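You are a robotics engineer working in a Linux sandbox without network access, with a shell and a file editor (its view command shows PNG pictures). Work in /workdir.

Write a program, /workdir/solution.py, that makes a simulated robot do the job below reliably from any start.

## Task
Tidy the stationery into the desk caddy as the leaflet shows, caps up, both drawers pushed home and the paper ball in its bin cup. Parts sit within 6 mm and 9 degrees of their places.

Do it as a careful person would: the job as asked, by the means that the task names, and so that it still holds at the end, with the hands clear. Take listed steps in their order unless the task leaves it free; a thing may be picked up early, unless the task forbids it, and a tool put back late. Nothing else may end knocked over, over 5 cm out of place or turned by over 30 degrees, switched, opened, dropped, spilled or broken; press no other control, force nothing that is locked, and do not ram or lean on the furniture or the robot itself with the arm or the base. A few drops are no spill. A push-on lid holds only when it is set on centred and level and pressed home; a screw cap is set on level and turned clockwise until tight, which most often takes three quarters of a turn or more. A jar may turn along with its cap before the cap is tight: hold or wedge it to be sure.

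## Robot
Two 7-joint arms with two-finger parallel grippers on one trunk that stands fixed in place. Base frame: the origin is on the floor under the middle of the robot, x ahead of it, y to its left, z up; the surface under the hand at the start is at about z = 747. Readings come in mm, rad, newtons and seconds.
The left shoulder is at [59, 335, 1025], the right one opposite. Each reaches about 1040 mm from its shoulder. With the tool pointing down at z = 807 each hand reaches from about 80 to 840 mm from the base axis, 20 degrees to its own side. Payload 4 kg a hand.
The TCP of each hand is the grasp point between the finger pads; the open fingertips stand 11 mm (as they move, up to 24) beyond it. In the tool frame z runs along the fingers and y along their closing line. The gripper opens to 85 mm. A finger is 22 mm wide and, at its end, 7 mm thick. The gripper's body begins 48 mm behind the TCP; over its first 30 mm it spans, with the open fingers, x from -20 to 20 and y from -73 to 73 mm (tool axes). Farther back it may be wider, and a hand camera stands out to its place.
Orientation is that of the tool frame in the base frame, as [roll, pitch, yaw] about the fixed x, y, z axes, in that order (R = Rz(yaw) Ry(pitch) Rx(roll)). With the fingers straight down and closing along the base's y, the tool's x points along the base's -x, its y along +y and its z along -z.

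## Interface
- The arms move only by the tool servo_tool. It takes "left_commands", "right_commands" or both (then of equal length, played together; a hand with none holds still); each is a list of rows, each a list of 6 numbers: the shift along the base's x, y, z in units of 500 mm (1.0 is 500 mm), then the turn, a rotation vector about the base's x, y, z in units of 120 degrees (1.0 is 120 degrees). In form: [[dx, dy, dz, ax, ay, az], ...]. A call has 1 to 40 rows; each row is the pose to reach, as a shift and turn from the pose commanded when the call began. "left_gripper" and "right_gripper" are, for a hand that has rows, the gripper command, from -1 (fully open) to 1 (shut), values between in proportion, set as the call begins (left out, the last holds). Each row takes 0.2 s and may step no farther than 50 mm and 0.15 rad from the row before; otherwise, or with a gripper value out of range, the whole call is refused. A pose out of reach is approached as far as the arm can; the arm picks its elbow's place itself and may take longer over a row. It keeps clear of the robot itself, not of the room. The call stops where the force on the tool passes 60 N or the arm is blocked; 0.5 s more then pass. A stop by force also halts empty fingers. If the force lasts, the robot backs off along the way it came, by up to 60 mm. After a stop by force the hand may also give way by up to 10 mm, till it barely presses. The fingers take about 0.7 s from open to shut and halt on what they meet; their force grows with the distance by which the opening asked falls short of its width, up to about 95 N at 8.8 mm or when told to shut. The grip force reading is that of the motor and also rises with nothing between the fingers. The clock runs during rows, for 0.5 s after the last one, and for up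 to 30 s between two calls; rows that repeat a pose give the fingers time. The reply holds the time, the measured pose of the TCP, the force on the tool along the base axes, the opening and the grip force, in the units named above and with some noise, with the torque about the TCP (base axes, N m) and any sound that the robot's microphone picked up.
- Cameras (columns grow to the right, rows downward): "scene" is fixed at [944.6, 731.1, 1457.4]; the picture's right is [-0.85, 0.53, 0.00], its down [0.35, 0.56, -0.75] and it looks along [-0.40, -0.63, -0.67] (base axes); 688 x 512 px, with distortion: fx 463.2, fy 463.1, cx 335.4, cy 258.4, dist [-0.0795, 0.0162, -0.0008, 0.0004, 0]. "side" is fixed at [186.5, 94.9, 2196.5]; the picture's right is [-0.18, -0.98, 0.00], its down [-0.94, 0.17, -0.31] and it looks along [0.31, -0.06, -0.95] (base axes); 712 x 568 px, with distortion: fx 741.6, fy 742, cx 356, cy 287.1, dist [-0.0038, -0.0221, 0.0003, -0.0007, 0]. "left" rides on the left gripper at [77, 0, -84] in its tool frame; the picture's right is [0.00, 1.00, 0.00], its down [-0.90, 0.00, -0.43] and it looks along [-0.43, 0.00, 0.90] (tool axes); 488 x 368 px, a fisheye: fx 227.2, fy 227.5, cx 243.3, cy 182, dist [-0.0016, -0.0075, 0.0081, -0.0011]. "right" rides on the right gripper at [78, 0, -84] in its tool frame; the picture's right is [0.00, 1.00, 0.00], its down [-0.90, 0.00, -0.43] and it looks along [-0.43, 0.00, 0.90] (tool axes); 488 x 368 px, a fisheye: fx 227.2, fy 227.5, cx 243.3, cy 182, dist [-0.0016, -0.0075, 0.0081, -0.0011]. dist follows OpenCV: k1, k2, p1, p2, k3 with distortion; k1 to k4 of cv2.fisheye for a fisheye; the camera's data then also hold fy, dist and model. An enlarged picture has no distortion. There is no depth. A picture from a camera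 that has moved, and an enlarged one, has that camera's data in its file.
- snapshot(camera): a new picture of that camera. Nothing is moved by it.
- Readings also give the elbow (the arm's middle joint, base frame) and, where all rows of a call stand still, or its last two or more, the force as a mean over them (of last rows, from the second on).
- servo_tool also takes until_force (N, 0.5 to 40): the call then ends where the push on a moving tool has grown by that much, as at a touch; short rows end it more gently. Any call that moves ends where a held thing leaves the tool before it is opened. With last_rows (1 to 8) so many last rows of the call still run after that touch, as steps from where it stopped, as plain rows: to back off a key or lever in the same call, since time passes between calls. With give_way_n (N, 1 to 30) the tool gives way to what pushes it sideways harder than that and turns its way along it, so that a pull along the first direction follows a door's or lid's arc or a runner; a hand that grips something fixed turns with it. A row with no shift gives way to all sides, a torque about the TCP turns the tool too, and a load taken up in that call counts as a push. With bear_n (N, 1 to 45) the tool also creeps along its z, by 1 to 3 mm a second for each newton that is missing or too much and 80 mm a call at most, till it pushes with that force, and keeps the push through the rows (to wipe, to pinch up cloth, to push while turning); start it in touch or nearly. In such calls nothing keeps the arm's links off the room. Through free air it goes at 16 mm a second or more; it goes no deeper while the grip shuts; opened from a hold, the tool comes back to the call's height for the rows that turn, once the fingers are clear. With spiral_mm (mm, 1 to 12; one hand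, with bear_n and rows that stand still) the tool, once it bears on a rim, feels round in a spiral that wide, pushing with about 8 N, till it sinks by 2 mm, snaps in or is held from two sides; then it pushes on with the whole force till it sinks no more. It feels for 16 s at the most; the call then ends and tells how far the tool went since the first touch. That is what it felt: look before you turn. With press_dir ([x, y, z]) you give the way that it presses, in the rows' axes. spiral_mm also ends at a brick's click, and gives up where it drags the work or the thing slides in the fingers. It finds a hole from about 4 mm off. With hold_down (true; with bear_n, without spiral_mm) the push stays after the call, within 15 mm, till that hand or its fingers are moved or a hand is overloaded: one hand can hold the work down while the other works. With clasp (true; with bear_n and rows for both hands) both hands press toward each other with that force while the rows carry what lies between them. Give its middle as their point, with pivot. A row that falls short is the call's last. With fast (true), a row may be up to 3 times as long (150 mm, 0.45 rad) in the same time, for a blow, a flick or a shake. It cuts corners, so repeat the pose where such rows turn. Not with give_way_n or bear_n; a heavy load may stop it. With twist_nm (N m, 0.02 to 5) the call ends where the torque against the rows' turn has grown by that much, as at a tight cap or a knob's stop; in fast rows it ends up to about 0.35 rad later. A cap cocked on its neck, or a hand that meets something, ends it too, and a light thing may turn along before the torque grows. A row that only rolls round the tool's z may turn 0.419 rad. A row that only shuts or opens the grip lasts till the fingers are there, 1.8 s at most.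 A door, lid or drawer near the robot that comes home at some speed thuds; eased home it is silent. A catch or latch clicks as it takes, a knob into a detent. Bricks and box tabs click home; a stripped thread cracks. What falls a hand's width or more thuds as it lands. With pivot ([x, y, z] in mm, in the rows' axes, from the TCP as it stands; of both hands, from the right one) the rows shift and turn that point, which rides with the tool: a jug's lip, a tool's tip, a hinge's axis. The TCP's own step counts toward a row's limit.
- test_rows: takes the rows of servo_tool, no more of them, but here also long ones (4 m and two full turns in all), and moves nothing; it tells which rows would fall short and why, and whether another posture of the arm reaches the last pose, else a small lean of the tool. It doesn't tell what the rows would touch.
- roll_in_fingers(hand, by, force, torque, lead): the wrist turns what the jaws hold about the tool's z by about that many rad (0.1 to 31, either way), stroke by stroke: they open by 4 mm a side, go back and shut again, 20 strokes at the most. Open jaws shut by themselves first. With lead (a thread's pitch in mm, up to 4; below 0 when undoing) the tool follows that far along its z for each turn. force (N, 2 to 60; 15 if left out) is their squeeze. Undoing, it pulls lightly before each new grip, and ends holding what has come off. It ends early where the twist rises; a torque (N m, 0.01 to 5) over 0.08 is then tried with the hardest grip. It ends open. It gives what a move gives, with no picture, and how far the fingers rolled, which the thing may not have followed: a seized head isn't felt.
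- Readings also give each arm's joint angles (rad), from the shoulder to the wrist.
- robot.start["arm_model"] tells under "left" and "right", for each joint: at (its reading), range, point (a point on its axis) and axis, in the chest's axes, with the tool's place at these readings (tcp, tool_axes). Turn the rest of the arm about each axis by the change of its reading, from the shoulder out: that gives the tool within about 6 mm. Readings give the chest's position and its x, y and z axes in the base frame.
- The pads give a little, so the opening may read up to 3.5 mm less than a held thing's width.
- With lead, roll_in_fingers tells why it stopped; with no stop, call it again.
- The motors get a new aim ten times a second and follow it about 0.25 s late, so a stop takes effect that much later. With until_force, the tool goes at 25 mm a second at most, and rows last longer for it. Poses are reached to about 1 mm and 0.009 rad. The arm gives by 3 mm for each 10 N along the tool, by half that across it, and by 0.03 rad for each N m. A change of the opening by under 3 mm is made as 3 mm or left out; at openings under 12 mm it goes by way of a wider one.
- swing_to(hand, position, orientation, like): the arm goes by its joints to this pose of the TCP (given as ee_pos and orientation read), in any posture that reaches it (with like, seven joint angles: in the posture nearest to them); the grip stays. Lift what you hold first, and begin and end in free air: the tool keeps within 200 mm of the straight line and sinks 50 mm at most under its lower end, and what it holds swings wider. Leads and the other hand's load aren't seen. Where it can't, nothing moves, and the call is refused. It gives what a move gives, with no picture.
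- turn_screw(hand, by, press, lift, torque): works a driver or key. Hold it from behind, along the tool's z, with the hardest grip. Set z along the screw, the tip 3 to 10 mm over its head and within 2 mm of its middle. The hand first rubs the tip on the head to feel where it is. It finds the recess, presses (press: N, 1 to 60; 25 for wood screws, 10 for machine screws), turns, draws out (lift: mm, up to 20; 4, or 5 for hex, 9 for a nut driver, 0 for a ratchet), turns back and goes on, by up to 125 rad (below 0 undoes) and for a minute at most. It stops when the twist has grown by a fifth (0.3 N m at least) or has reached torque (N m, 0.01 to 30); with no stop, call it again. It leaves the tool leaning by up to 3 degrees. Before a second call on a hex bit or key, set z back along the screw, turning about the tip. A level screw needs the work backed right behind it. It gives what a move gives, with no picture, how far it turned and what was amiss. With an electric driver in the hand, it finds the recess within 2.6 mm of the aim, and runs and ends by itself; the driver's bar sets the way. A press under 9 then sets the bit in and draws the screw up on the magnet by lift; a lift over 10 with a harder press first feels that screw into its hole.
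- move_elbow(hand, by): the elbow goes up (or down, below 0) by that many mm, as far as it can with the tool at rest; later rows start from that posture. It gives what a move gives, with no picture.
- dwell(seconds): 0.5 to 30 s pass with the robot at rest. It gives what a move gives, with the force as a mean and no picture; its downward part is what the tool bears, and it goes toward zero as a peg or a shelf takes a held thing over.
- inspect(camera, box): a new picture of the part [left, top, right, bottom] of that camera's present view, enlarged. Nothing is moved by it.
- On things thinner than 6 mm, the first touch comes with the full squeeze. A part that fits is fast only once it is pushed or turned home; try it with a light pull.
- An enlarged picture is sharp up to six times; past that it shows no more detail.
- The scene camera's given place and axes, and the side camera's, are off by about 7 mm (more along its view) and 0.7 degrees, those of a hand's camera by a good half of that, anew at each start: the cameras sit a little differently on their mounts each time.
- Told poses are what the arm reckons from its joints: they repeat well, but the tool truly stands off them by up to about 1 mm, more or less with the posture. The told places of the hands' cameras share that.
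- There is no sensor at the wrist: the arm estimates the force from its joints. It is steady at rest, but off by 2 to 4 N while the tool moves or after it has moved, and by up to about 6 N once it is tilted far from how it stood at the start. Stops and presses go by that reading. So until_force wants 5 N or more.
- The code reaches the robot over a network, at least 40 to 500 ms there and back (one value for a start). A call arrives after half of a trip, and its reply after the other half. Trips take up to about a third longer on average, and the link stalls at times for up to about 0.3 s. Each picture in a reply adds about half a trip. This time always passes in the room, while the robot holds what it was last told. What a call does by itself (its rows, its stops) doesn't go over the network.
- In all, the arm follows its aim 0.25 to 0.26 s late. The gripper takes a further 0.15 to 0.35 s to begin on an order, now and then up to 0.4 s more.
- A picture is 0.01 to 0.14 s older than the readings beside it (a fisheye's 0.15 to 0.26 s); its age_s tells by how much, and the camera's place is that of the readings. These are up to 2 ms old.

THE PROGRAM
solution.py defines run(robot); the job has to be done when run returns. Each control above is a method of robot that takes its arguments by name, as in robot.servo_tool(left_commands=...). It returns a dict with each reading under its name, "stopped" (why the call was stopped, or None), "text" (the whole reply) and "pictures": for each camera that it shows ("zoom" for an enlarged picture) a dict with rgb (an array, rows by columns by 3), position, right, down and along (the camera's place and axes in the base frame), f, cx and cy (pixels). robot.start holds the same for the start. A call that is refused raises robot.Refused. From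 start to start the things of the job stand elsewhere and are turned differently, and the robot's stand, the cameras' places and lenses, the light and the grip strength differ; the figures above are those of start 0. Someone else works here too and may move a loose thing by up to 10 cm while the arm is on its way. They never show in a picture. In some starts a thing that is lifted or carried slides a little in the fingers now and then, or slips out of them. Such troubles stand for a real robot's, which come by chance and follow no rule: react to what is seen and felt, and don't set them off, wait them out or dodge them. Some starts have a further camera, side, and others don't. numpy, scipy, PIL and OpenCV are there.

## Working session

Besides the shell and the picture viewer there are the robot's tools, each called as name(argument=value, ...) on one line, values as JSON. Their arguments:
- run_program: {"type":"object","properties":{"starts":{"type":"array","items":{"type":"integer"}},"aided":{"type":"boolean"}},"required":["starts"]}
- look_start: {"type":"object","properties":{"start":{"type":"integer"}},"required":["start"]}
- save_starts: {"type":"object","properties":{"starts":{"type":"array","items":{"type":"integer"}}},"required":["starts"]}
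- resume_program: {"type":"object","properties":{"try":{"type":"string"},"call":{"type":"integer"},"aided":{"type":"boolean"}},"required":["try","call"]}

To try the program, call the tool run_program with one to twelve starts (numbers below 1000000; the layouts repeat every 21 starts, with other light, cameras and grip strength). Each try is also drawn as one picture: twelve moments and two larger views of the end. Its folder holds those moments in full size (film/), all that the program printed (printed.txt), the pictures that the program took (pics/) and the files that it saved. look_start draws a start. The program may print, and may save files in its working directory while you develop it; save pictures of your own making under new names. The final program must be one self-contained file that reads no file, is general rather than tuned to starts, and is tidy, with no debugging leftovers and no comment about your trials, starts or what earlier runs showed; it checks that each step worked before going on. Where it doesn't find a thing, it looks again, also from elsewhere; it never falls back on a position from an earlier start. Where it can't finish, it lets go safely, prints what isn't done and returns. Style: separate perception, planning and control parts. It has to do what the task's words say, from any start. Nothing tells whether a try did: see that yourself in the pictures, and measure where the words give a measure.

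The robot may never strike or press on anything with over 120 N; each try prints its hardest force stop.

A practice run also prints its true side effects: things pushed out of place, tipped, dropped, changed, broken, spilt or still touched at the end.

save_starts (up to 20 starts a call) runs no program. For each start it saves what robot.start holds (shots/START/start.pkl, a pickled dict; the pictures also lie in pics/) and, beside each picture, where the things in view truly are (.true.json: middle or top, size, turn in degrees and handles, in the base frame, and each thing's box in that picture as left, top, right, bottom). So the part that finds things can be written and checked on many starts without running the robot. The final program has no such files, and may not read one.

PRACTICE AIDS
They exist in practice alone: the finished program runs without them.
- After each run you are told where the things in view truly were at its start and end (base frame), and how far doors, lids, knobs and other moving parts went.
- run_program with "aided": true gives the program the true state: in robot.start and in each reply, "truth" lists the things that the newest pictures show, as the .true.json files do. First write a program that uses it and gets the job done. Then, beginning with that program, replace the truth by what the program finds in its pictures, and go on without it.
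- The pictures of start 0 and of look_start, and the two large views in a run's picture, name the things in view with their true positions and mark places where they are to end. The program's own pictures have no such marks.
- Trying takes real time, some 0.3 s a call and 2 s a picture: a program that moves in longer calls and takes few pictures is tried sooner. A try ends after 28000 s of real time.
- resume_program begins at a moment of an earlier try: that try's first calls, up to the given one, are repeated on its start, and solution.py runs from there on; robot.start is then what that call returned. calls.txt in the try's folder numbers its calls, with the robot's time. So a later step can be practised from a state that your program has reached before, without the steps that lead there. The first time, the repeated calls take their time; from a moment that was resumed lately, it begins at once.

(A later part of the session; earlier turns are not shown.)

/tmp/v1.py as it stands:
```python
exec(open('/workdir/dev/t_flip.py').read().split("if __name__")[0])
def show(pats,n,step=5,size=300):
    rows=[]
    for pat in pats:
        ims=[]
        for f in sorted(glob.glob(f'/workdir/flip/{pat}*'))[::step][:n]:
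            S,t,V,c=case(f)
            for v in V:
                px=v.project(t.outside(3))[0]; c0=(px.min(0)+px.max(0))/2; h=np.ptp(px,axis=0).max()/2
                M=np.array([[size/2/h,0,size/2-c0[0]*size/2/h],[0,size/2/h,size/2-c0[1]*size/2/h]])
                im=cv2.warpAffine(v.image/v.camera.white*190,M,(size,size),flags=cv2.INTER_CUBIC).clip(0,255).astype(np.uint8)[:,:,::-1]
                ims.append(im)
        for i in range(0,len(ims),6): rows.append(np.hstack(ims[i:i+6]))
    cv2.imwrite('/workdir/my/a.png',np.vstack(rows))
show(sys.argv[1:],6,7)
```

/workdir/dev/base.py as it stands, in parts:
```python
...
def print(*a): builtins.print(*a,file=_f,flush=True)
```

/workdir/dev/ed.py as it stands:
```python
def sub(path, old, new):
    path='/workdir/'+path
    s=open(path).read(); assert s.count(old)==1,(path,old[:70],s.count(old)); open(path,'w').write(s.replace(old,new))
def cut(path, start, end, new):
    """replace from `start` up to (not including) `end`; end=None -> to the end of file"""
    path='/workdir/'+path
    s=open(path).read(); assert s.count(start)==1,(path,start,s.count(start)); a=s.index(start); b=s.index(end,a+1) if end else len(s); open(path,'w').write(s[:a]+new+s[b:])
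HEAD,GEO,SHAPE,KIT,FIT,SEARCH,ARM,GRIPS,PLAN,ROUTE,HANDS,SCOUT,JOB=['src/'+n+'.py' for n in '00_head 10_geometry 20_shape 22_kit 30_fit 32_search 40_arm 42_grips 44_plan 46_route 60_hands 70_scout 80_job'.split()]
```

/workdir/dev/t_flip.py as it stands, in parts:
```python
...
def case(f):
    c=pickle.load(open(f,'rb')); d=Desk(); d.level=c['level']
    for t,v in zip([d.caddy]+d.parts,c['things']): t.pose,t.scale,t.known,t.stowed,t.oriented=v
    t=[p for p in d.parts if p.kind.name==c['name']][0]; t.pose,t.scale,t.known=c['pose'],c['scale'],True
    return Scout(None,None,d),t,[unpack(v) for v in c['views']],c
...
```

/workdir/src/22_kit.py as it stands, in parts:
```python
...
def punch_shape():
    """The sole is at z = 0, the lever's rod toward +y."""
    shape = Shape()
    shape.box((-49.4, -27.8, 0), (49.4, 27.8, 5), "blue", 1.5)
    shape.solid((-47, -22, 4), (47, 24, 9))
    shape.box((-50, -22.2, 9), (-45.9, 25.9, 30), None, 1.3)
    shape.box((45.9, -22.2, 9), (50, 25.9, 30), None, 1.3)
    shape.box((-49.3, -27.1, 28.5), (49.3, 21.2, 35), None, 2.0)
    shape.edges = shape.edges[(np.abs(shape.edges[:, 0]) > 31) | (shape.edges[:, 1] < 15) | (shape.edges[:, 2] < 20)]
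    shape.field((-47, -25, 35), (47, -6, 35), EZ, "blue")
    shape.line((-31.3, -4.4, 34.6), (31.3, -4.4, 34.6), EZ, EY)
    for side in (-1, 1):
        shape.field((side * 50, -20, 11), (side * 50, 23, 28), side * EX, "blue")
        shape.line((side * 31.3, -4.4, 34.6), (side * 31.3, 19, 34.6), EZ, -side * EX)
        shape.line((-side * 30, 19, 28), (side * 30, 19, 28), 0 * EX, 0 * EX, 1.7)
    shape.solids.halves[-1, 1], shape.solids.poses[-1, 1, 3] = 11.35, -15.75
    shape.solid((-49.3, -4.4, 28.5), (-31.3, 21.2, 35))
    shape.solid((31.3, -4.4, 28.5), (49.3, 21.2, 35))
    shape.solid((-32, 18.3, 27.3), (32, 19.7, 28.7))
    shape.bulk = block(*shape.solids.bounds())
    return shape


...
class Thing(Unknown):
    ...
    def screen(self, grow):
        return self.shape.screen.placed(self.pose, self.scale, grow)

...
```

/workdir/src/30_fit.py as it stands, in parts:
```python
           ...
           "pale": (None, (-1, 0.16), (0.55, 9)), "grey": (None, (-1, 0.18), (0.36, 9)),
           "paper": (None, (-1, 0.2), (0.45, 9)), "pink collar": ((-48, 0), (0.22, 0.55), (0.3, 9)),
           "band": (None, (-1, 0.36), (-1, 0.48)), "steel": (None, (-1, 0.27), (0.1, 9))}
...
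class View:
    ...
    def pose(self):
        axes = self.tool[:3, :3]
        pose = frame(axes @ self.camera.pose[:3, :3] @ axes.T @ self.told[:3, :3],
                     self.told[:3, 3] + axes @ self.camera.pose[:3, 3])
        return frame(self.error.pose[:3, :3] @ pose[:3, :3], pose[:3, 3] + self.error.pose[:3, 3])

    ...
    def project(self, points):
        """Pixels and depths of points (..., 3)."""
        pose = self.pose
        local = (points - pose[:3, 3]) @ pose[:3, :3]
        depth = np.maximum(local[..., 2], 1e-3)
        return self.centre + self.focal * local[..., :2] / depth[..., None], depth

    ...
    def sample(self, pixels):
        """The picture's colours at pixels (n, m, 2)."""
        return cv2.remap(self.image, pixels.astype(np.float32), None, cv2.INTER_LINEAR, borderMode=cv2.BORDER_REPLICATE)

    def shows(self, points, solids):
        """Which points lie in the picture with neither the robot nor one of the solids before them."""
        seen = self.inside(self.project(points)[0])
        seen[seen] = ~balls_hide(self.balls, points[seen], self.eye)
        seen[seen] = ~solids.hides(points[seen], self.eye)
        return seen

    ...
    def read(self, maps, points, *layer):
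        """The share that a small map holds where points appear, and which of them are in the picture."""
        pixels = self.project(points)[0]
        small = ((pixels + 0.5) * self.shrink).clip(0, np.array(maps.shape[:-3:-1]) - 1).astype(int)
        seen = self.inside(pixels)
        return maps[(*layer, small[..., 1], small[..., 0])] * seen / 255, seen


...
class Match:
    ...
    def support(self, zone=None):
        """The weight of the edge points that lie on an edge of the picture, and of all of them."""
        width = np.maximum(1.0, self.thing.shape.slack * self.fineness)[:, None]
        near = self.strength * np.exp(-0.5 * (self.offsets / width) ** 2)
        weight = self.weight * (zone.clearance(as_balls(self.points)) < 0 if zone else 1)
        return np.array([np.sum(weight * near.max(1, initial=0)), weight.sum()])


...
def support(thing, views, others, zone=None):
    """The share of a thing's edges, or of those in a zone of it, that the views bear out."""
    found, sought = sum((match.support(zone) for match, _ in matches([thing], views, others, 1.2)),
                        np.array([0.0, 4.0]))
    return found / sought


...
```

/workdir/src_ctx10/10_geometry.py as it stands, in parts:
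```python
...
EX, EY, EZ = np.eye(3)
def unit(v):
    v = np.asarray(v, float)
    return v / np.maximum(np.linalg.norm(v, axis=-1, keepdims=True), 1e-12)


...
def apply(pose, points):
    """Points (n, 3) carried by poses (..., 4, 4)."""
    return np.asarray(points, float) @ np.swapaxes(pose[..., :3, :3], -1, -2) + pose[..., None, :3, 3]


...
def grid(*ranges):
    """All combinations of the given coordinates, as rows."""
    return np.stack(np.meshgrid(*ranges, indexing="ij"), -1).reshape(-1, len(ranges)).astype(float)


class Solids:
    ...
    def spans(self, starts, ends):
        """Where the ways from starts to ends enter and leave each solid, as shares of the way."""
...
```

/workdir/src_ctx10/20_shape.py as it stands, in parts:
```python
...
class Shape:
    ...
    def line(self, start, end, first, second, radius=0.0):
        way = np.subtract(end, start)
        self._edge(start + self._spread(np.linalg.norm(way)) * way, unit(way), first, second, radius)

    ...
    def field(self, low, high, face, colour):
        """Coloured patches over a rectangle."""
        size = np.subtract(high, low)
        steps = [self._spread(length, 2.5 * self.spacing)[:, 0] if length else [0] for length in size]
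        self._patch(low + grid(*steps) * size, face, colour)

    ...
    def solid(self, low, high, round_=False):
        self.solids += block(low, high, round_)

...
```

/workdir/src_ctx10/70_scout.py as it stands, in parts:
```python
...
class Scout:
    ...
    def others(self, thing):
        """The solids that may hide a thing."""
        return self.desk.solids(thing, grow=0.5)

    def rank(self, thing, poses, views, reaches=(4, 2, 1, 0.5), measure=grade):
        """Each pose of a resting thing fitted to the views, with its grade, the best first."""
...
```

```bash
cd /workdir && cat > /tmp/tex.py <<'EOF'
exec(open('/workdir/dev/t_flip.py').read().split("if __name__")[0])
K=8
def plane(o,u,v,nu,nv): 
    a,b=np.meshgrid(np.arange(nu*K)/K,np.arange(nv*K)/K); return np.array(o,float)+a[...,None]*u+b[...,None]*v
faces={'top':([(plane((-55,35,35),EX,-EY,110,70),EZ,0.75)],-55,35),
       'top9':([(plane((-55,35,9),EX,-EY,110,70),EZ,0.75)],-55,35),
       'front':([(plane((-55,-25,40),EX,-EZ,110,45),-EY,0.55)],-55,40),
       'back':([(plane((-55,22,40),EX,-EZ,110,45),EY,0.55)],-55,40),
       'side':([(plane((s*50,-55,40),EY,-EZ,110,45),s*EX,0.75) for s in (-1,1)],-55,40),
       'bottom':([(plane((-55,25,0),EX,-EY,110,45),-EZ,0.5)],-55,25)}
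acc={k:[] for k in faces}
for f in sorted(glob.glob('/workdir/flip/punch_*')):
    S,t,V,c=case(f); g,t.pose=S.rank(t,[t.pose],V)[0]
    for v in V:
        if support(t,[v],S.others(t))<0.55: continue
        for k,(L,_,_) in faces.items():
            for pts,n,lim in L:
                if (t.pose[:3,:3]@n)@unit(v.eye-t.middle)>lim and (k in('side','bottom') or c['where']=='desk'):
                    acc[k].append(v.sample(v.project(apply(t.pose,pts.reshape(-1,3)*t.scale))[0].reshape(*pts.shape[:2],2))/v.camera.white)
ims={}
for k,a in acc.items():
    print(k,len(a)); a=a or [faces[k][0][0][0]*0]
    im=(255*np.mean(a,0).clip(0,1)**0.7).astype(np.uint8)[:,:,::-1].copy(); _,x0,y0=faces[k]
    for x in range(0,im.shape[1],5*K): cv2.line(im,(x,0),(x,8),(0,255,0)); cv2.putText(im,str(x//K+x0),(x-8,20),0,0.35,(0,200,0))
    for y in range(0,im.shape[0],5*K): cv2.line(im,(0,y),(8,y),(0,255,0)); cv2.putText(im,str(y0-y//K),(10,y+4),0,0.35,(0,200,0))
    ims[k]=im
L=list(ims.values())
cv2.imwrite('/workdir/my/a.png',np.vstack([np.hstack(L[i:i+2]) for i in (0,2,4)]))
EOF
OMP_NUM_THREADS=1 python3 /tmp/v1.py punch_desk punch_seat && cp my/a.png my/b.png; OMP_NUM_THREADS=1 python3 /tmp/tex.py
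```

```text
top 21
top9 21
front 4
back 10
side 34
bottom 6
```

View /workdir/my/a.png

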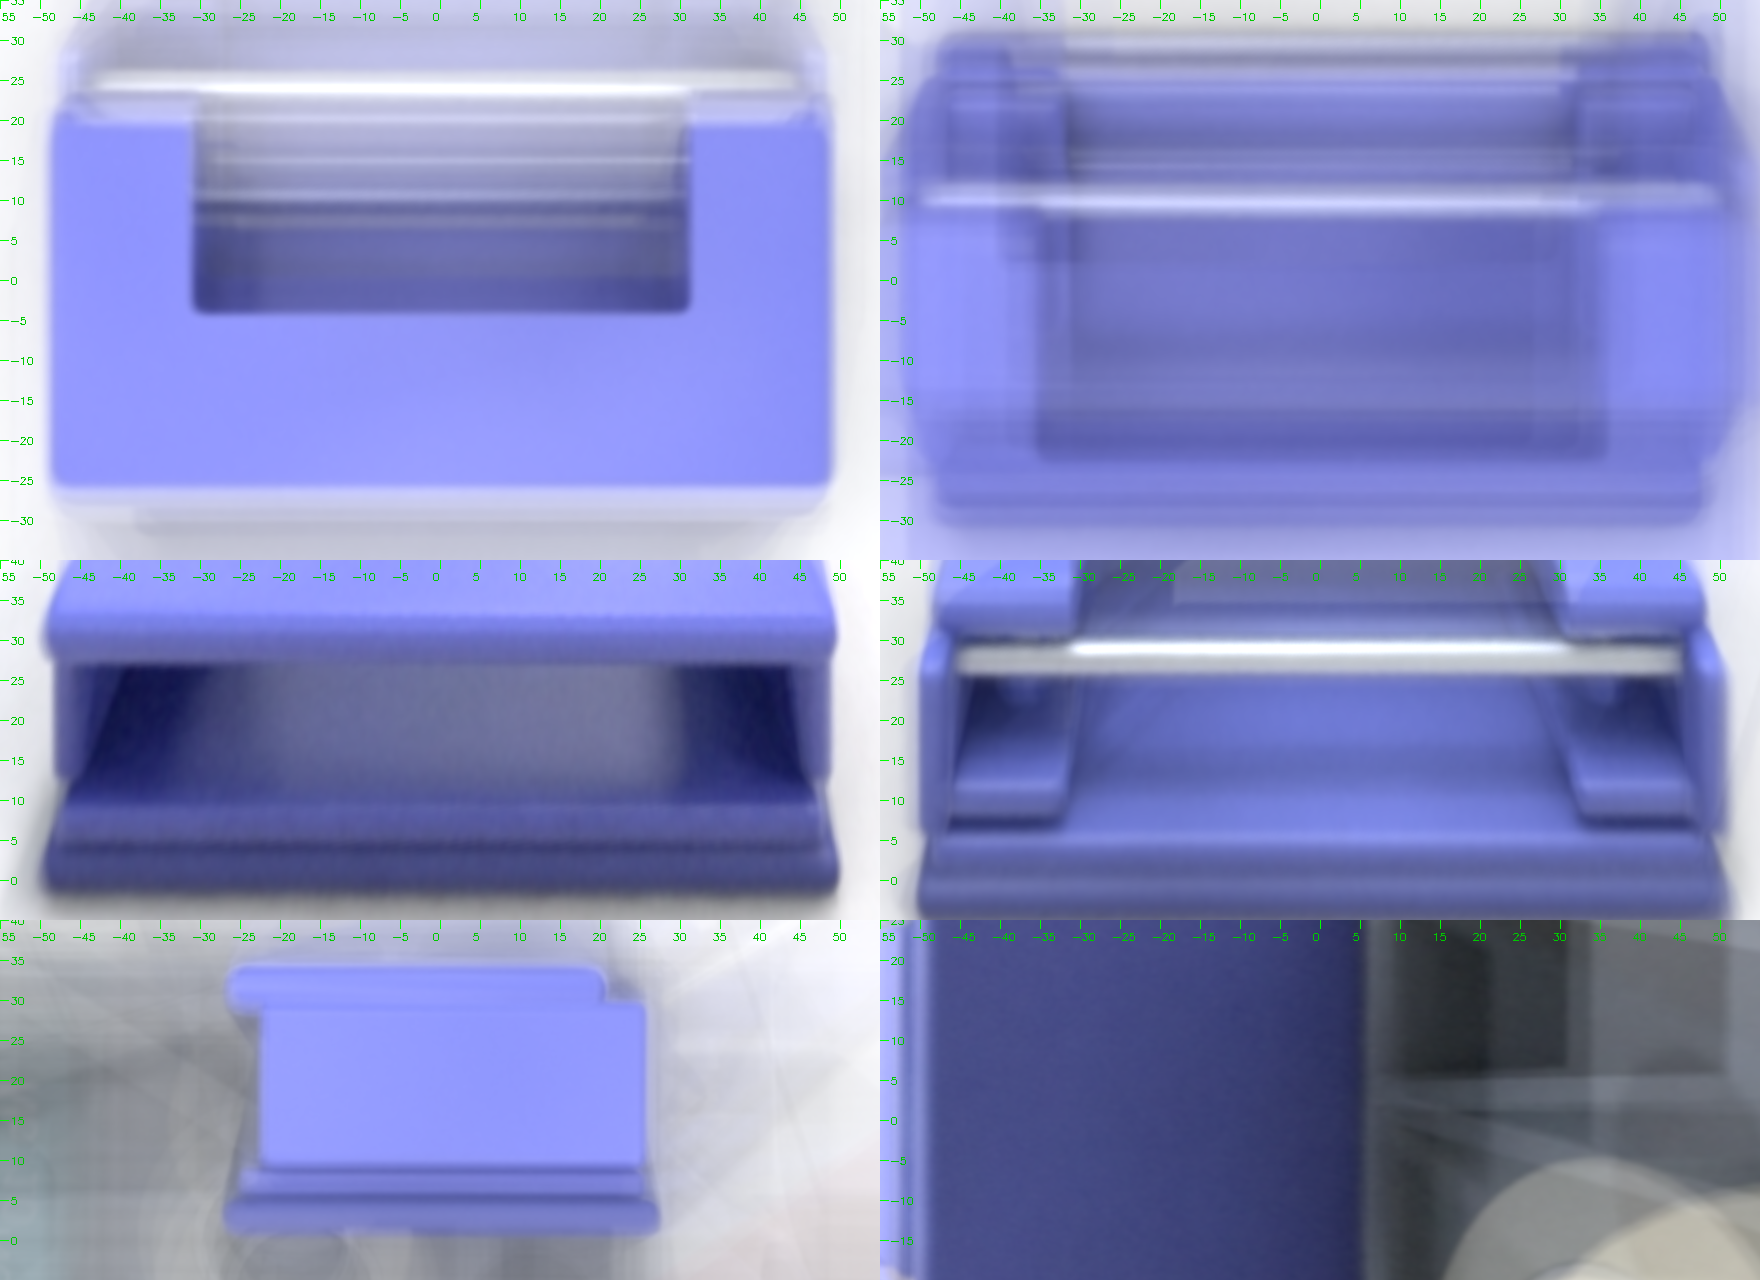

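View /workdir/my/b.png

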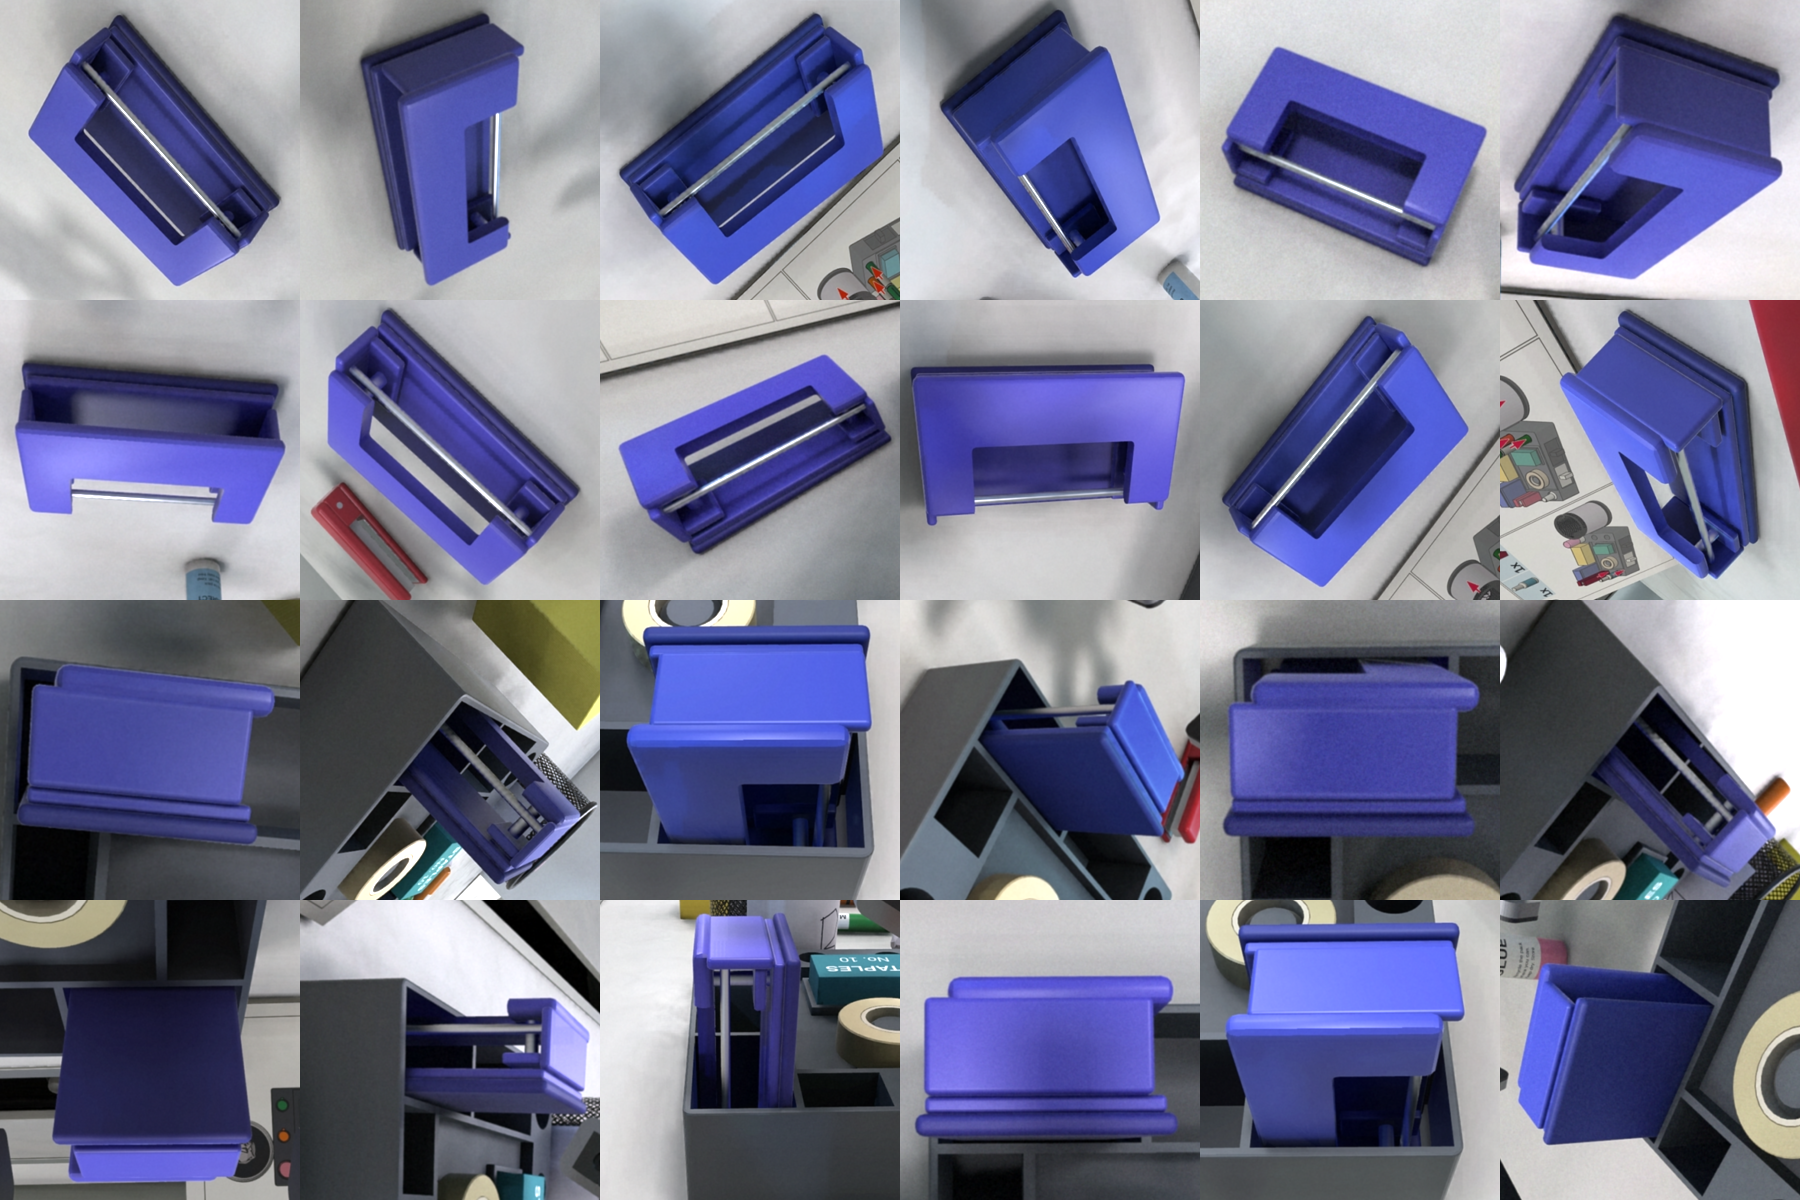

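```bash
cd /workdir && cat > /tmp/rod.py <<'EOF'
exec(open('/workdir/dev/t_flip.py').read().split("if __name__")[0])
Y,Z=np.arange(17,27,0.5),np.arange(23,33,0.5); X=np.arange(-28,29,4)
G=grid(X,Y,Z); acc=np.zeros((2,len(G)))
for f in sorted(glob.glob('/workdir/flip/punch_*')):
    S,t,V,c=case(f); g,t.pose=S.rank(t,[t.pose],V)[0]
    for v in V:
        if support(t,[v],S.others(t))<0.5: continue
        P=apply(t.pose,G*t.scale); C=apply(t.pose,np.c_[G[:,0],0*G[:,0]+22.5,0*G[:,0]+28]*t.scale)
        seen=v.shows(C+3*unit(v.eye-C),S.others(t)+t.screen(-0.3))
        rgb=v.sample(v.project(P)[0][None])[0]/v.camera.white; sat=1-rgb.min(1)/rgb.max(1).clip(1e-3)
        acc+=[(sat<0.25)*seen,seen]
A=acc.reshape(2,len(X),len(Y),len(Z)).sum(1); A=A[0]/A[1]
w=(A-0.8*A.max()).clip(0); print('rod',A.max(),(w.sum(1)@Y)/w.sum(),(w.sum(0)@Z)/w.sum())
# paste label
H=np.arange(0,94,1.0); AN=np.radians(np.arange(0,360,5)); prof=[]; spans=[]
for f in sorted(glob.glob('/workdir/flip/stick_desk*')):
    S,t,V,c=case(f); g,t.pose=S.rank(t,[t.pose],V)[0]
    for v in V:
        n=np.c_[np.cos(AN),np.sin(AN),0*AN]; ok=(n@t.pose[:3,:3].T)@unit(v.eye-t.middle)>0.3
        if not ok.any(): continue
        P=apply(t.pose,((12.35*n[ok])[:,None]+H[:,None]*EZ).reshape(-1,3)*t.scale)
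        rgb=v.sample(v.project(P)[0].reshape(ok.sum(),len(H),2))/v.camera.white; sat=1-rgb.min(-1)/rgb.max(-1).clip(1e-3)
        lab=np.median(sat[:,25:55],1)<0.18; spans.append(lab.mean())
        prof+=list(sat[lab])
prof=np.array(prof); print('label share',np.mean(spans)); 
for q in (3,50,97): print(q,dict(zip(H[::2].astype(int).tolist(),np.percentile(prof,q,0)[::2].round(2).astype(str).tolist())))
EOF
OMP_NUM_THREADS=1 python3 /tmp/rod.py | tr -d "'"
```

```text
rod 0.9198717948717948 19.049443833272214 24.892881880780667
label share 0.6205833376442516
3 {0: 0.03, 2: 0.08, 4: 0.19, 6: 0.21, 8: 0.22, 10: 0.22, 12: 0.23, 14: 0.22, 16: 0.23, 18: 0.23, 20: 0.1, 22: 0.01, 24: 0.01, 26: 0.01, 28: 0.01, 30: 0.01, 32: 0.01, 34: 0.01, 36: 0.01, 38: 0.01, 40: 0.01, 42: 0.01, 44: 0.01, 46: 0.01, 48: 0.01, 50: 0.01, 52: 0.01, 54: 0.01, 56: 0.01, 58: 0.01, 60: 0.01, 62: 0.07, 64: 0.26, 66: 0.27, 68: 0.27, 70: 0.28, 72: 0.28, 74: 0.28, 76: 0.29, 78: 0.29, 80: 0.29, 82: 0.3, 84: 0.29, 86: 0.3, 88: 0.3, 90: 0.3, 92: 0.3}
50 {0: 0.06, 2: 0.25, 4: 0.33, 6: 0.33, 8: 0.34, 10: 0.34, 12: 0.34, 14: 0.34, 16: 0.34, 18: 0.34, 20: 0.3, 22: 0.06, 24: 0.03, 26: 0.03, 28: 0.03, 30: 0.03, 32: 0.03, 34: 0.03, 36: 0.03, 38: 0.03, 40: 0.03, 42: 0.03, 44: 0.03, 46: 0.04, 48: 0.04, 50: 0.04, 52: 0.03, 54: 0.03, 56: 0.03, 58: 0.03, 60: 0.04, 62: 0.28, 64: 0.36, 66: 0.36, 68: 0.36, 70: 0.37, 72: 0.37, 74: 0.37, 76: 0.37, 78: 0.37, 80: 0.37, 82: 0.37, 84: 0.37, 86: 0.37, 88: 0.37, 90: 0.37, 92: 0.37}
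97 {0: 0.23, 2: 0.4, 4: 0.43, 6: 0.43, 8: 0.43, 10: 0.43, 12: 0.42, 14: 0.43, 16: 0.43, 18: 0.43, 20: 0.41, 22: 0.21, 24: 0.12, 26: 0.13, 28: 0.12, 30: 0.13, 32: 0.13, 34: 0.13, 36: 0.13, 38: 0.13, 40: 0.13, 42: 0.13, 44: 0.13, 46: 0.15, 48: 0.15, 50: 0.14, 52: 0.14, 54: 0.14, 56: 0.14, 58: 0.14, 60: 0.14, 62: 0.41, 64: 0.44, 66: 0.45, 68: 0.45, 70: 0.45, 72: 0.44, 74: 0.45, 76: 0.45, 78: 0.45, 80: 0.45, 82: 0.45, 84: 0.44, 86: 0.45, 88: 0.44, 90: 0.44, 92: 0.44}
```

```bash
cd /workdir && sed -n 1,58p src/32_search.py && grep -a -h -H "examine staple box" keep/*/log.txt | awk '{print}' | grep -a -v "\] [01] *$" | grep -a -v "\] [01] | .*tilt [01]$" | cut -c1-170 | head -30
```

```text
def agreement(thing, poses, shifts, views):
    """Roughly how well the views agree with the thing at each of the poses moved by each of the shifts."""
    shape, scale = thing.shape, thing.scale
    edges = shape.edges[::len(shape.edges) // 130 + 1]
    sums = np.zeros((4, len(poses), len(shifts)))
    for view in views:
        eyes = apply(inverse(poses), [view.eye - shifts.mean(0)]) / scale
        points, weight = outline(edges, eyes)
        order = np.argsort(-weight, 1)[:, :np.count_nonzero(weight, 1).max()]
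        points, weight = np.take_along_axis(points, order[..., None], 1), np.take_along_axis(weight, order, 1)
        world = apply(poses, points * scale)
        middle = world + shifts.mean(0)
        ahead = edges[order, 3:6] @ np.swapaxes(poses[:, :3, :3], 1, 2)
        tangent = view.project(middle + ahead)[0] - view.project(middle)[0]
        direction = np.rint(np.arctan2(tangent[..., 0], -tangent[..., 1]) * 8 / np.pi).astype(int) % 8
        near, seen = view.read(view.edges, world[:, None] + shifts[:, None], direction[:, None])
        sums[:2] += (np.sum(near * weight[:, None], -1),
                     np.sum(seen * weight[:, None], -1) + 0.1 * weight.sum(1)[:, None])
        for colour in set(shape.colours):
            patches = shape.patches[shape.colours == colour]
            patches = patches[::len(patches) // 40 + 1]
            facing = np.sum(patches[:, 3:] * unit(eyes - patches[:, :3]), -1)[:, None] > 0.25
            like, seen = view.read(view.likeness(colour),
                                   apply(poses, patches[:, :3] * scale)[:, None] + shifts[:, None])
            sums[2:] += np.sum(like * facing, -1), np.sum(seen * facing, -1)
    return sums[0] / (sums[1] + 1) * sums[2] / (sums[3] + 1)


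def promising(thing, spots, views, others):
    """Which of the spots have the thing's colour and some edges about them in the views that show them."""
    votes, voters = np.zeros((2, len(spots)))
    across = int(np.ptp(thing.shape.solids.bounds(), axis=0).min() * 0.5) + 12
    for view in views:
        like = cv2.blur(cv2.dilate(view.likeness(thing.shape.colour), np.ones((9, 9))), (across, across))
        busy = cv2.blur(view.slopes[0], (across + 16, across + 16))
        sign, seen = view.read(np.uint8(255) * ((like > 50) & (busy > 0.05)), spots)
        seen[seen] = view.shows(spots[seen], others)
        votes += sign * seen
        voters += seen
    return votes > 0.6 * voters


def sightings(thing, views, others, low, high, level, ups):
    """The likeliest poses, best first, for the thing resting on a level top between two corners."""
    step = 4.0 + thing.radius / 50
    scored = []
    for up in ups:
        upright = abs(up[2]) > 0.9
        count = 1 if upright and thing.kind.turns == ROUND else int(np.clip(1.2 * thing.radius, 36, 90))
        poses = thing.resting(up, np.arange(count) * 2 * np.pi / count)
        height = thing.shape.solids.placed(poses[0], thing.scale).bounds()[1][2]
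        lift = EZ * min(0.6 * height, 50)
        spots = grid(np.arange(low[0], high[0], step), np.arange(low[1], high[1], step), [level])
        for shifts in cells(spots[promising(thing, spots + lift, views, others)], 12 * step):
            scores = agreement(thing, poses, shifts, best_views(shifts.mean(0) + lift, views, others))
            scored += peaks(scores, poses, shifts)
    return distinct(thing, best_first(scored))

keep/017_start63/log.txt: 345    653 examine staple box False [(0.86)] | err [ 0.23 -0.02  0.31] dyaw 0 tilt 0
keep/017_start63/log.txt: 393    741 examine staple box False [(0.57)] | err [3.83 0.49 0.58] dyaw -1 tilt 0
keep/017_start63/log.txt: 395    741 examine staple box True [(0.69)] | err [4.35 0.62 0.49] dyaw -1 tilt 0
keep/017_start65/log.txt: 347    679 examine staple box False [(0.68)] | err [-0.19  0.37  0.53] dyaw 0 tilt 0
keep/017_start65/log.txt: 391    751 examine staple box True [(0.73)] | err [ 0.64 -0.28  0.09] dyaw 0 tilt 0
keep/017_start66/log.txt: 355    678 examine staple box False [(0.63)] | err [ 0.09 -0.02 -2.11] dyaw -179 tilt 0
keep/017_start66/log.txt: 394    745 examine staple box True [(0.66)] | err [-0.    0.31 -0.5 ] dyaw 180 tilt 0
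keep/017_start67/log.txt: 316    563 examine staple box False [(0.7)] | err [-1.59  0.5   1.96] dyaw 180 tilt 0
keep/017_start67/log.txt: 374    636 examine staple box True [(0.76)] | err [-0.38  1.29 -0.15] dyaw 180 tilt 0
keep/017_start69/log.txt: 377    725 examine staple box False [(0.78)] | err [-0.13  0.15 -0.16] dyaw 180 tilt 0
keep/017_start69/log.txt: 417    792 examine staple box True [(0.68)] | err [ 1.53 -0.55 -1.27] dyaw -180 tilt 0
keep/017_start79/log.txt: 527    890 examine staple box False [(0.87)] | err [ 0.08 -0.22 -0.23] dyaw 0 tilt 0
keep/017_start79/log.txt: 566    943 examine staple box True [(0.62)] | err [1.2  0.06 1.29] dyaw -0 tilt 1
keep/024_start68/log.txt: 381    619 examine staple box False [(0.88)] | err [-0.82 -0.36 -0.09] dyaw 0 tilt 0
keep/024_start68/log.txt: 456    693 examine staple box True [(0.89)] | err [-0.01 -0.42  0.03] dyaw -0 tilt 0
keep/024_start71/log.txt: 405    754 examine staple box False [(0.77)] | err [ 0.57  0.79 -1.66] dyaw 180 tilt 0
keep/024_start71/log.txt: 457    823 examine staple box True [(0.86)] | err [0.34 0.03 0.54] dyaw -180 tilt 0
keep/025_start70/log.txt: 291    479 examine staple box False [(0.84)] | err [-0.19  0.31 -0.33] dyaw 180 tilt 0
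keep/025_start70/log.txt: 332    524 examine staple box True [(0.9)] | err [-0.01  0.12 -0.37] dyaw 180 tilt 0
keep/025_start72/log.txt: 355    597 examine staple box False [(0.9)] | err [-0.42 -0.97  0.51] dyaw -180 tilt 0
keep/025_start72/log.txt: 411    678 examine staple box True [(0.83)] | err [-0.45  0.33  0.55] dyaw 180 tilt 0
keep/025_start73/log.txt:2026   4666 examine staple box False [(0.39)] | err [10.09 -3.49  1.03] dyaw -0 tilt 0
keep/025_start73/log.txt:2031   4676 examine staple box False [(0.34)] | err [ 9.93 -2.36 -0.12] dyaw -0 tilt 0
keep/025_start73/log.txt:2035   4682 examine staple box False [(0.33)] | err [ 9.94 -1.39 -1.03] dyaw -0 tilt 0
keep/025_start73/log.txt:2046   4698 examine staple box False [(0.27), (0.27), (0.18), (0.18), (0.16), (0.12)] | err [ 4.12 20.45 15.1 ] dyaw -100 tilt 0
keep/025_start73/log.txt:2051   4707 examine staple box False [(0.17), (0.17), (0.16), (0.14), (0.12), (0.11)] | err [ 6.85 21.96 16.55] dyaw -4 tilt 0
keep/025_start73/log.txt:2056   4714 examine staple box False [(0.13), (0.12), (0.12), (0.1), (0.1), (0.09)] | err [-2.77 18.72 15.1 ] dyaw 8 tilt 0
keep/025_start73/log.txt:2058   4714 examine staple box False [(0.12)] | err [11.68 12.86  5.34] dyaw -3 tilt 0
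keep/025_start73/log.txt:2060   4714 examine staple box False [(0.15)] | err [  3.43 -11.46   6.5 ] dyaw -0 tilt 0
keep/025_start73/log.txt:2115   4800 examine staple box False [(0.27)] | err [ 9.49 -2.89  5.73] dyaw -0 tilt 0
```

```bash
cd /workdir && grep -a -H "\(examine\|DONE\) staple box" keep/*/log.txt | grep -a "tilt [0-9][0-9]" | cut -c1-170 | head -20; echo; grep -a -H "slipped" keep/*/log.txt runs/04*/printed.txt | grep -a -v SETBACK | sed 's/.*the \(.*\) slipped.*/\1/' | sort | uniq -c; grep -a -H "DONE \(memo\|tape\)" keep/*/log.txt | grep -a "tilt [0-9][0-9]" | cut -c1-150
```

```text
keep/034_start73/log.txt: 190    358 examine staple box False [(0.22), (0.17), (0.13), (0.11), (0.08), (0.07)] 3 | err [-12.56 -10.75  13.24] dyaw -175 tilt 18
keep/034_start73/log.txt: 192    358 examine staple box False [(0.27), (0.22), (0.22), (0.16), (0.16), (0.12)] 3 | err [-8.84 -3.87 11.22] dyaw -174 tilt 18
keep/034_start73/log.txt: 194    358 examine staple box False [(0.25), (0.25), (0.24), (0.19), (0.19), (0.19)] 42 | err [2.41 3.92 5.82] dyaw -179 tilt 18
keep/034_start73/log.txt: 196    358 examine staple box False [(0.17), (0.17), (0.15), (0.13), (0.09), (0.09)] 90 | err [6.74 3.07 0.27] dyaw -86 tilt 18
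keep/034_start73/log.txt: 198    358 examine staple box False [(0.17), (0.17), (0.15), (0.13), (0.12), (0.1)] 90 | err [6.57 3.36 0.26] dyaw -89 tilt 18
keep/034_start73/log.txt: 200    358 examine staple box False [(0.16), (0.16), (0.15), (0.15), (0.14), (0.14)] 35 | err [-3.43 -6.45  9.  ] dyaw -179 tilt 18
keep/034_start73/log.txt: 202    358 examine staple box False [(0.15), (0.15), (0.15), (0.12), (0.11), (0.1)] 66 | err [-2.74  0.19 11.27] dyaw 174 tilt 18
keep/034_start73/log.txt: 257    479 examine staple box False [(0.84), (0.79), (0.79), (0.43), (0.35), (0.29)] 18 | err [0.15 0.92 1.06] dyaw 179 tilt 18
keep/034_start73/log.txt: 261    486 examine staple box True [(0.88)] 18 | err [-0.15 -0.48  1.3 ] dyaw 179 tilt 18

      3 black drawer
      5 correction fluid
      2 green marker
      5 grey drawer
     12 memo block
      3 orange marker
      7 paper ball
      5 paste stick
      9 punch
      7 staple box
     10 stapler
      7 tape
keep/031_start86/log.txt: 661   1043 DONE memo block [-0.5  0.9  0.3] | err [ 0.07 -1.47  0.06] dyaw 179 tilt 180
keep/031_start87/log.txt:1341   2513 DONE memo block [-0.1  0.1  0.5] | err [ 0.41  0.12 -0.29] dyaw -51 tilt 90
keep/031_start91/log.txt: 818   1298 DONE memo block [-0.3  0.3  0.5] | err [ 0.29 -0.39 -0.09] dyaw 157 tilt 90
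keep/031_start92/log.txt: 777   1414 DONE memo block [-0.1  0.6  0.3] | err [-0.13  0.44 -0.24] dyaw 133 tilt 90
keep/038_start120/log.txt: 633   1127 DONE memo block [-0.3  0.5  0.2] | err [-0.26 -0.75  0.32] dyaw 160 tilt 90
keep/038_start122/log.txt: 696   1325 DONE memo block [-0.8  0.6  0.1] | err [-1.22 -1.41 -0.39] dyaw 152 tilt 90
keep/038_start123/log.txt: 648   1270 DONE memo block [-0.5  1.   0.5] | err [-0.32 -1.25  0.24] dyaw -0 tilt 180
```

```bash
cd /workdir && cat > /tmp/e2.py <<'EOF'
exec(open('/workdir/dev/ed.py').read())
sub(KIT,'''        shape.line((-side * 30, 19, 28), (side * 30, 19, 28), 0 * EX, 0 * EX, 1.7)
''','''        shape.line((-side * 30, 19, 24.9), (side * 30, 19, 24.9), 0 * EX, 0 * EX, 1.6)
    for face in (EY, EZ):
        shape.field((-24, 19, 24.9) + face, (24, 19, 24.9) + face, face, "steel")
''')
sub(KIT,'shape.solid((-32, 18.3, 27.3), (32, 19.7, 28.7))','shape.solid((-32, 18.3, 24.2), (32, 19.7, 25.6))')
sub(KIT,'''    shape.solid((-47, -22, 4), (47, 24, 9))
''','''    shape.solid((-47, -24, 4), (47, 24, 9))
''')
sub(FIT,'"pink collar": ((-48, 0), (0.22, 0.55), (0.3, 9))','"pink collar": ((-70, 30), (0.2, 1), (0.1, 9))')
EOF
python3 /tmp/e2.py; export OMP_NUM_THREADS=1; (python3 dev/t_flip.py punch_desk punch_seat > /tmp/f1.txt 2>&1 &  python3 dev/t_flip.py marker_seat stick_desk stick_seat > /tmp/f2.txt 2>&1; wait); cat /tmp/f1.txt /tmp/f2.txt
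```

```text
punch_desk 44 margin pct [-0.01  0.11  0.21  0.29] grade [0.05 0.61 0.68 0.73]
    0.05 [0.05 0.06 0.04] punch_desk_025_start72_153.pkl sup 0.06 blue 0.17/130 steel 0.90/18
    0.63 [0.44 0.55 0.23] punch_desk_025_start75_463.pkl sup 0.57 blue 0.88/98 steel 1.00/12
    0.65 [0.34 0.54 0.22] punch_desk_031_start89_672.pkl sup 0.46 blue 0.92/130 steel 1.00/12
    0.7 [0.59 0.28 0.22] punch_desk_026_start77_455.pkl sup 0.61 blue 0.88/148 steel 0.89/24
punch_seat 44 margin pct [0.   0.07 0.2  0.32] grade [0.57 0.61 0.67 0.75]
    0.58 [0.2  0.22 0.58] punch_seat_017_start65_597.pkl sup 0.54 blue 0.96/115 steel 0.00/3
    0.63 [0.45 0.33 0.61] punch_seat_035_start105_528.pkl sup 0.66 blue 0.97/52 steel 0.62/8
    0.66 [0.28 0.35 0.61] punch_seat_037_start125_579.pkl sup 0.69 blue 0.94/101 steel 0.00/0
    0.68 [0.42 0.46 0.63] punch_seat_035_start106_491.pkl sup 0.52 blue 0.99/66 steel 1.00/3
marker_seat 42 margin pct [-0.03  0.01  0.11  0.16] grade [0.47 0.56 0.67 0.73]
    0.5 [0.53] marker_seat_025_start80_1029.pkl sup 0.51 orange 1.00/23 band 0.12/8
    0.59 [0.61] marker_seat_017_start69_873.pkl sup 0.66 orange 1.00/26 band 0.30/10
    0.53 [0.54] marker_seat_031_start90_1002.pkl sup 0.61 orange 0.98/33 band 0.30/10
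    0.56 [0.56] marker_seat_037_start115_870.pkl sup 0.61 orange 1.00/30 band 0.67/12
stick_desk 44 margin pct [0.02 0.03 0.12 0.17] grade [0.72 0.74 0.8  0.86]
    0.76 [0.74] stick_desk_031_start87_91.pkl sup 0.76 pink 0.93/64 pink collar 1.00/18
    0.81 [0.78] stick_desk_037_start115_556.pkl sup 0.72 pink 1.00/51 pink collar 1.00/14
    0.77 [0.74] stick_desk_026_start82_590.pkl sup 0.78 pink 0.83/53 pink collar 0.98/14
    0.81 [0.78] stick_desk_037_start118_617.pkl sup 0.73 pink 1.00/50 pink collar 1.00/12
stick_seat 43 margin pct [-0.03 -0.02 -0.    0.01] grade [0.61 0.67 0.78 0.83]
    0.8 [0.83] stick_seat_031_start92_838.pkl sup 0.76 pink 1.00/44 pink collar 0.98/16
    0.79 [0.82] stick_seat_017_start63_651.pkl sup 0.81 pink 0.97/38 pink collar 1.00/11
    0.82 [0.85] stick_seat_035_start108_670.pkl sup 0.66 pink 0.92/38 pink collar 0.94/10
    0.73 [0.75] stick_seat_037_start119_671.pkl sup 0.58 pink 0.97/43 pink collar 1.00/11
```

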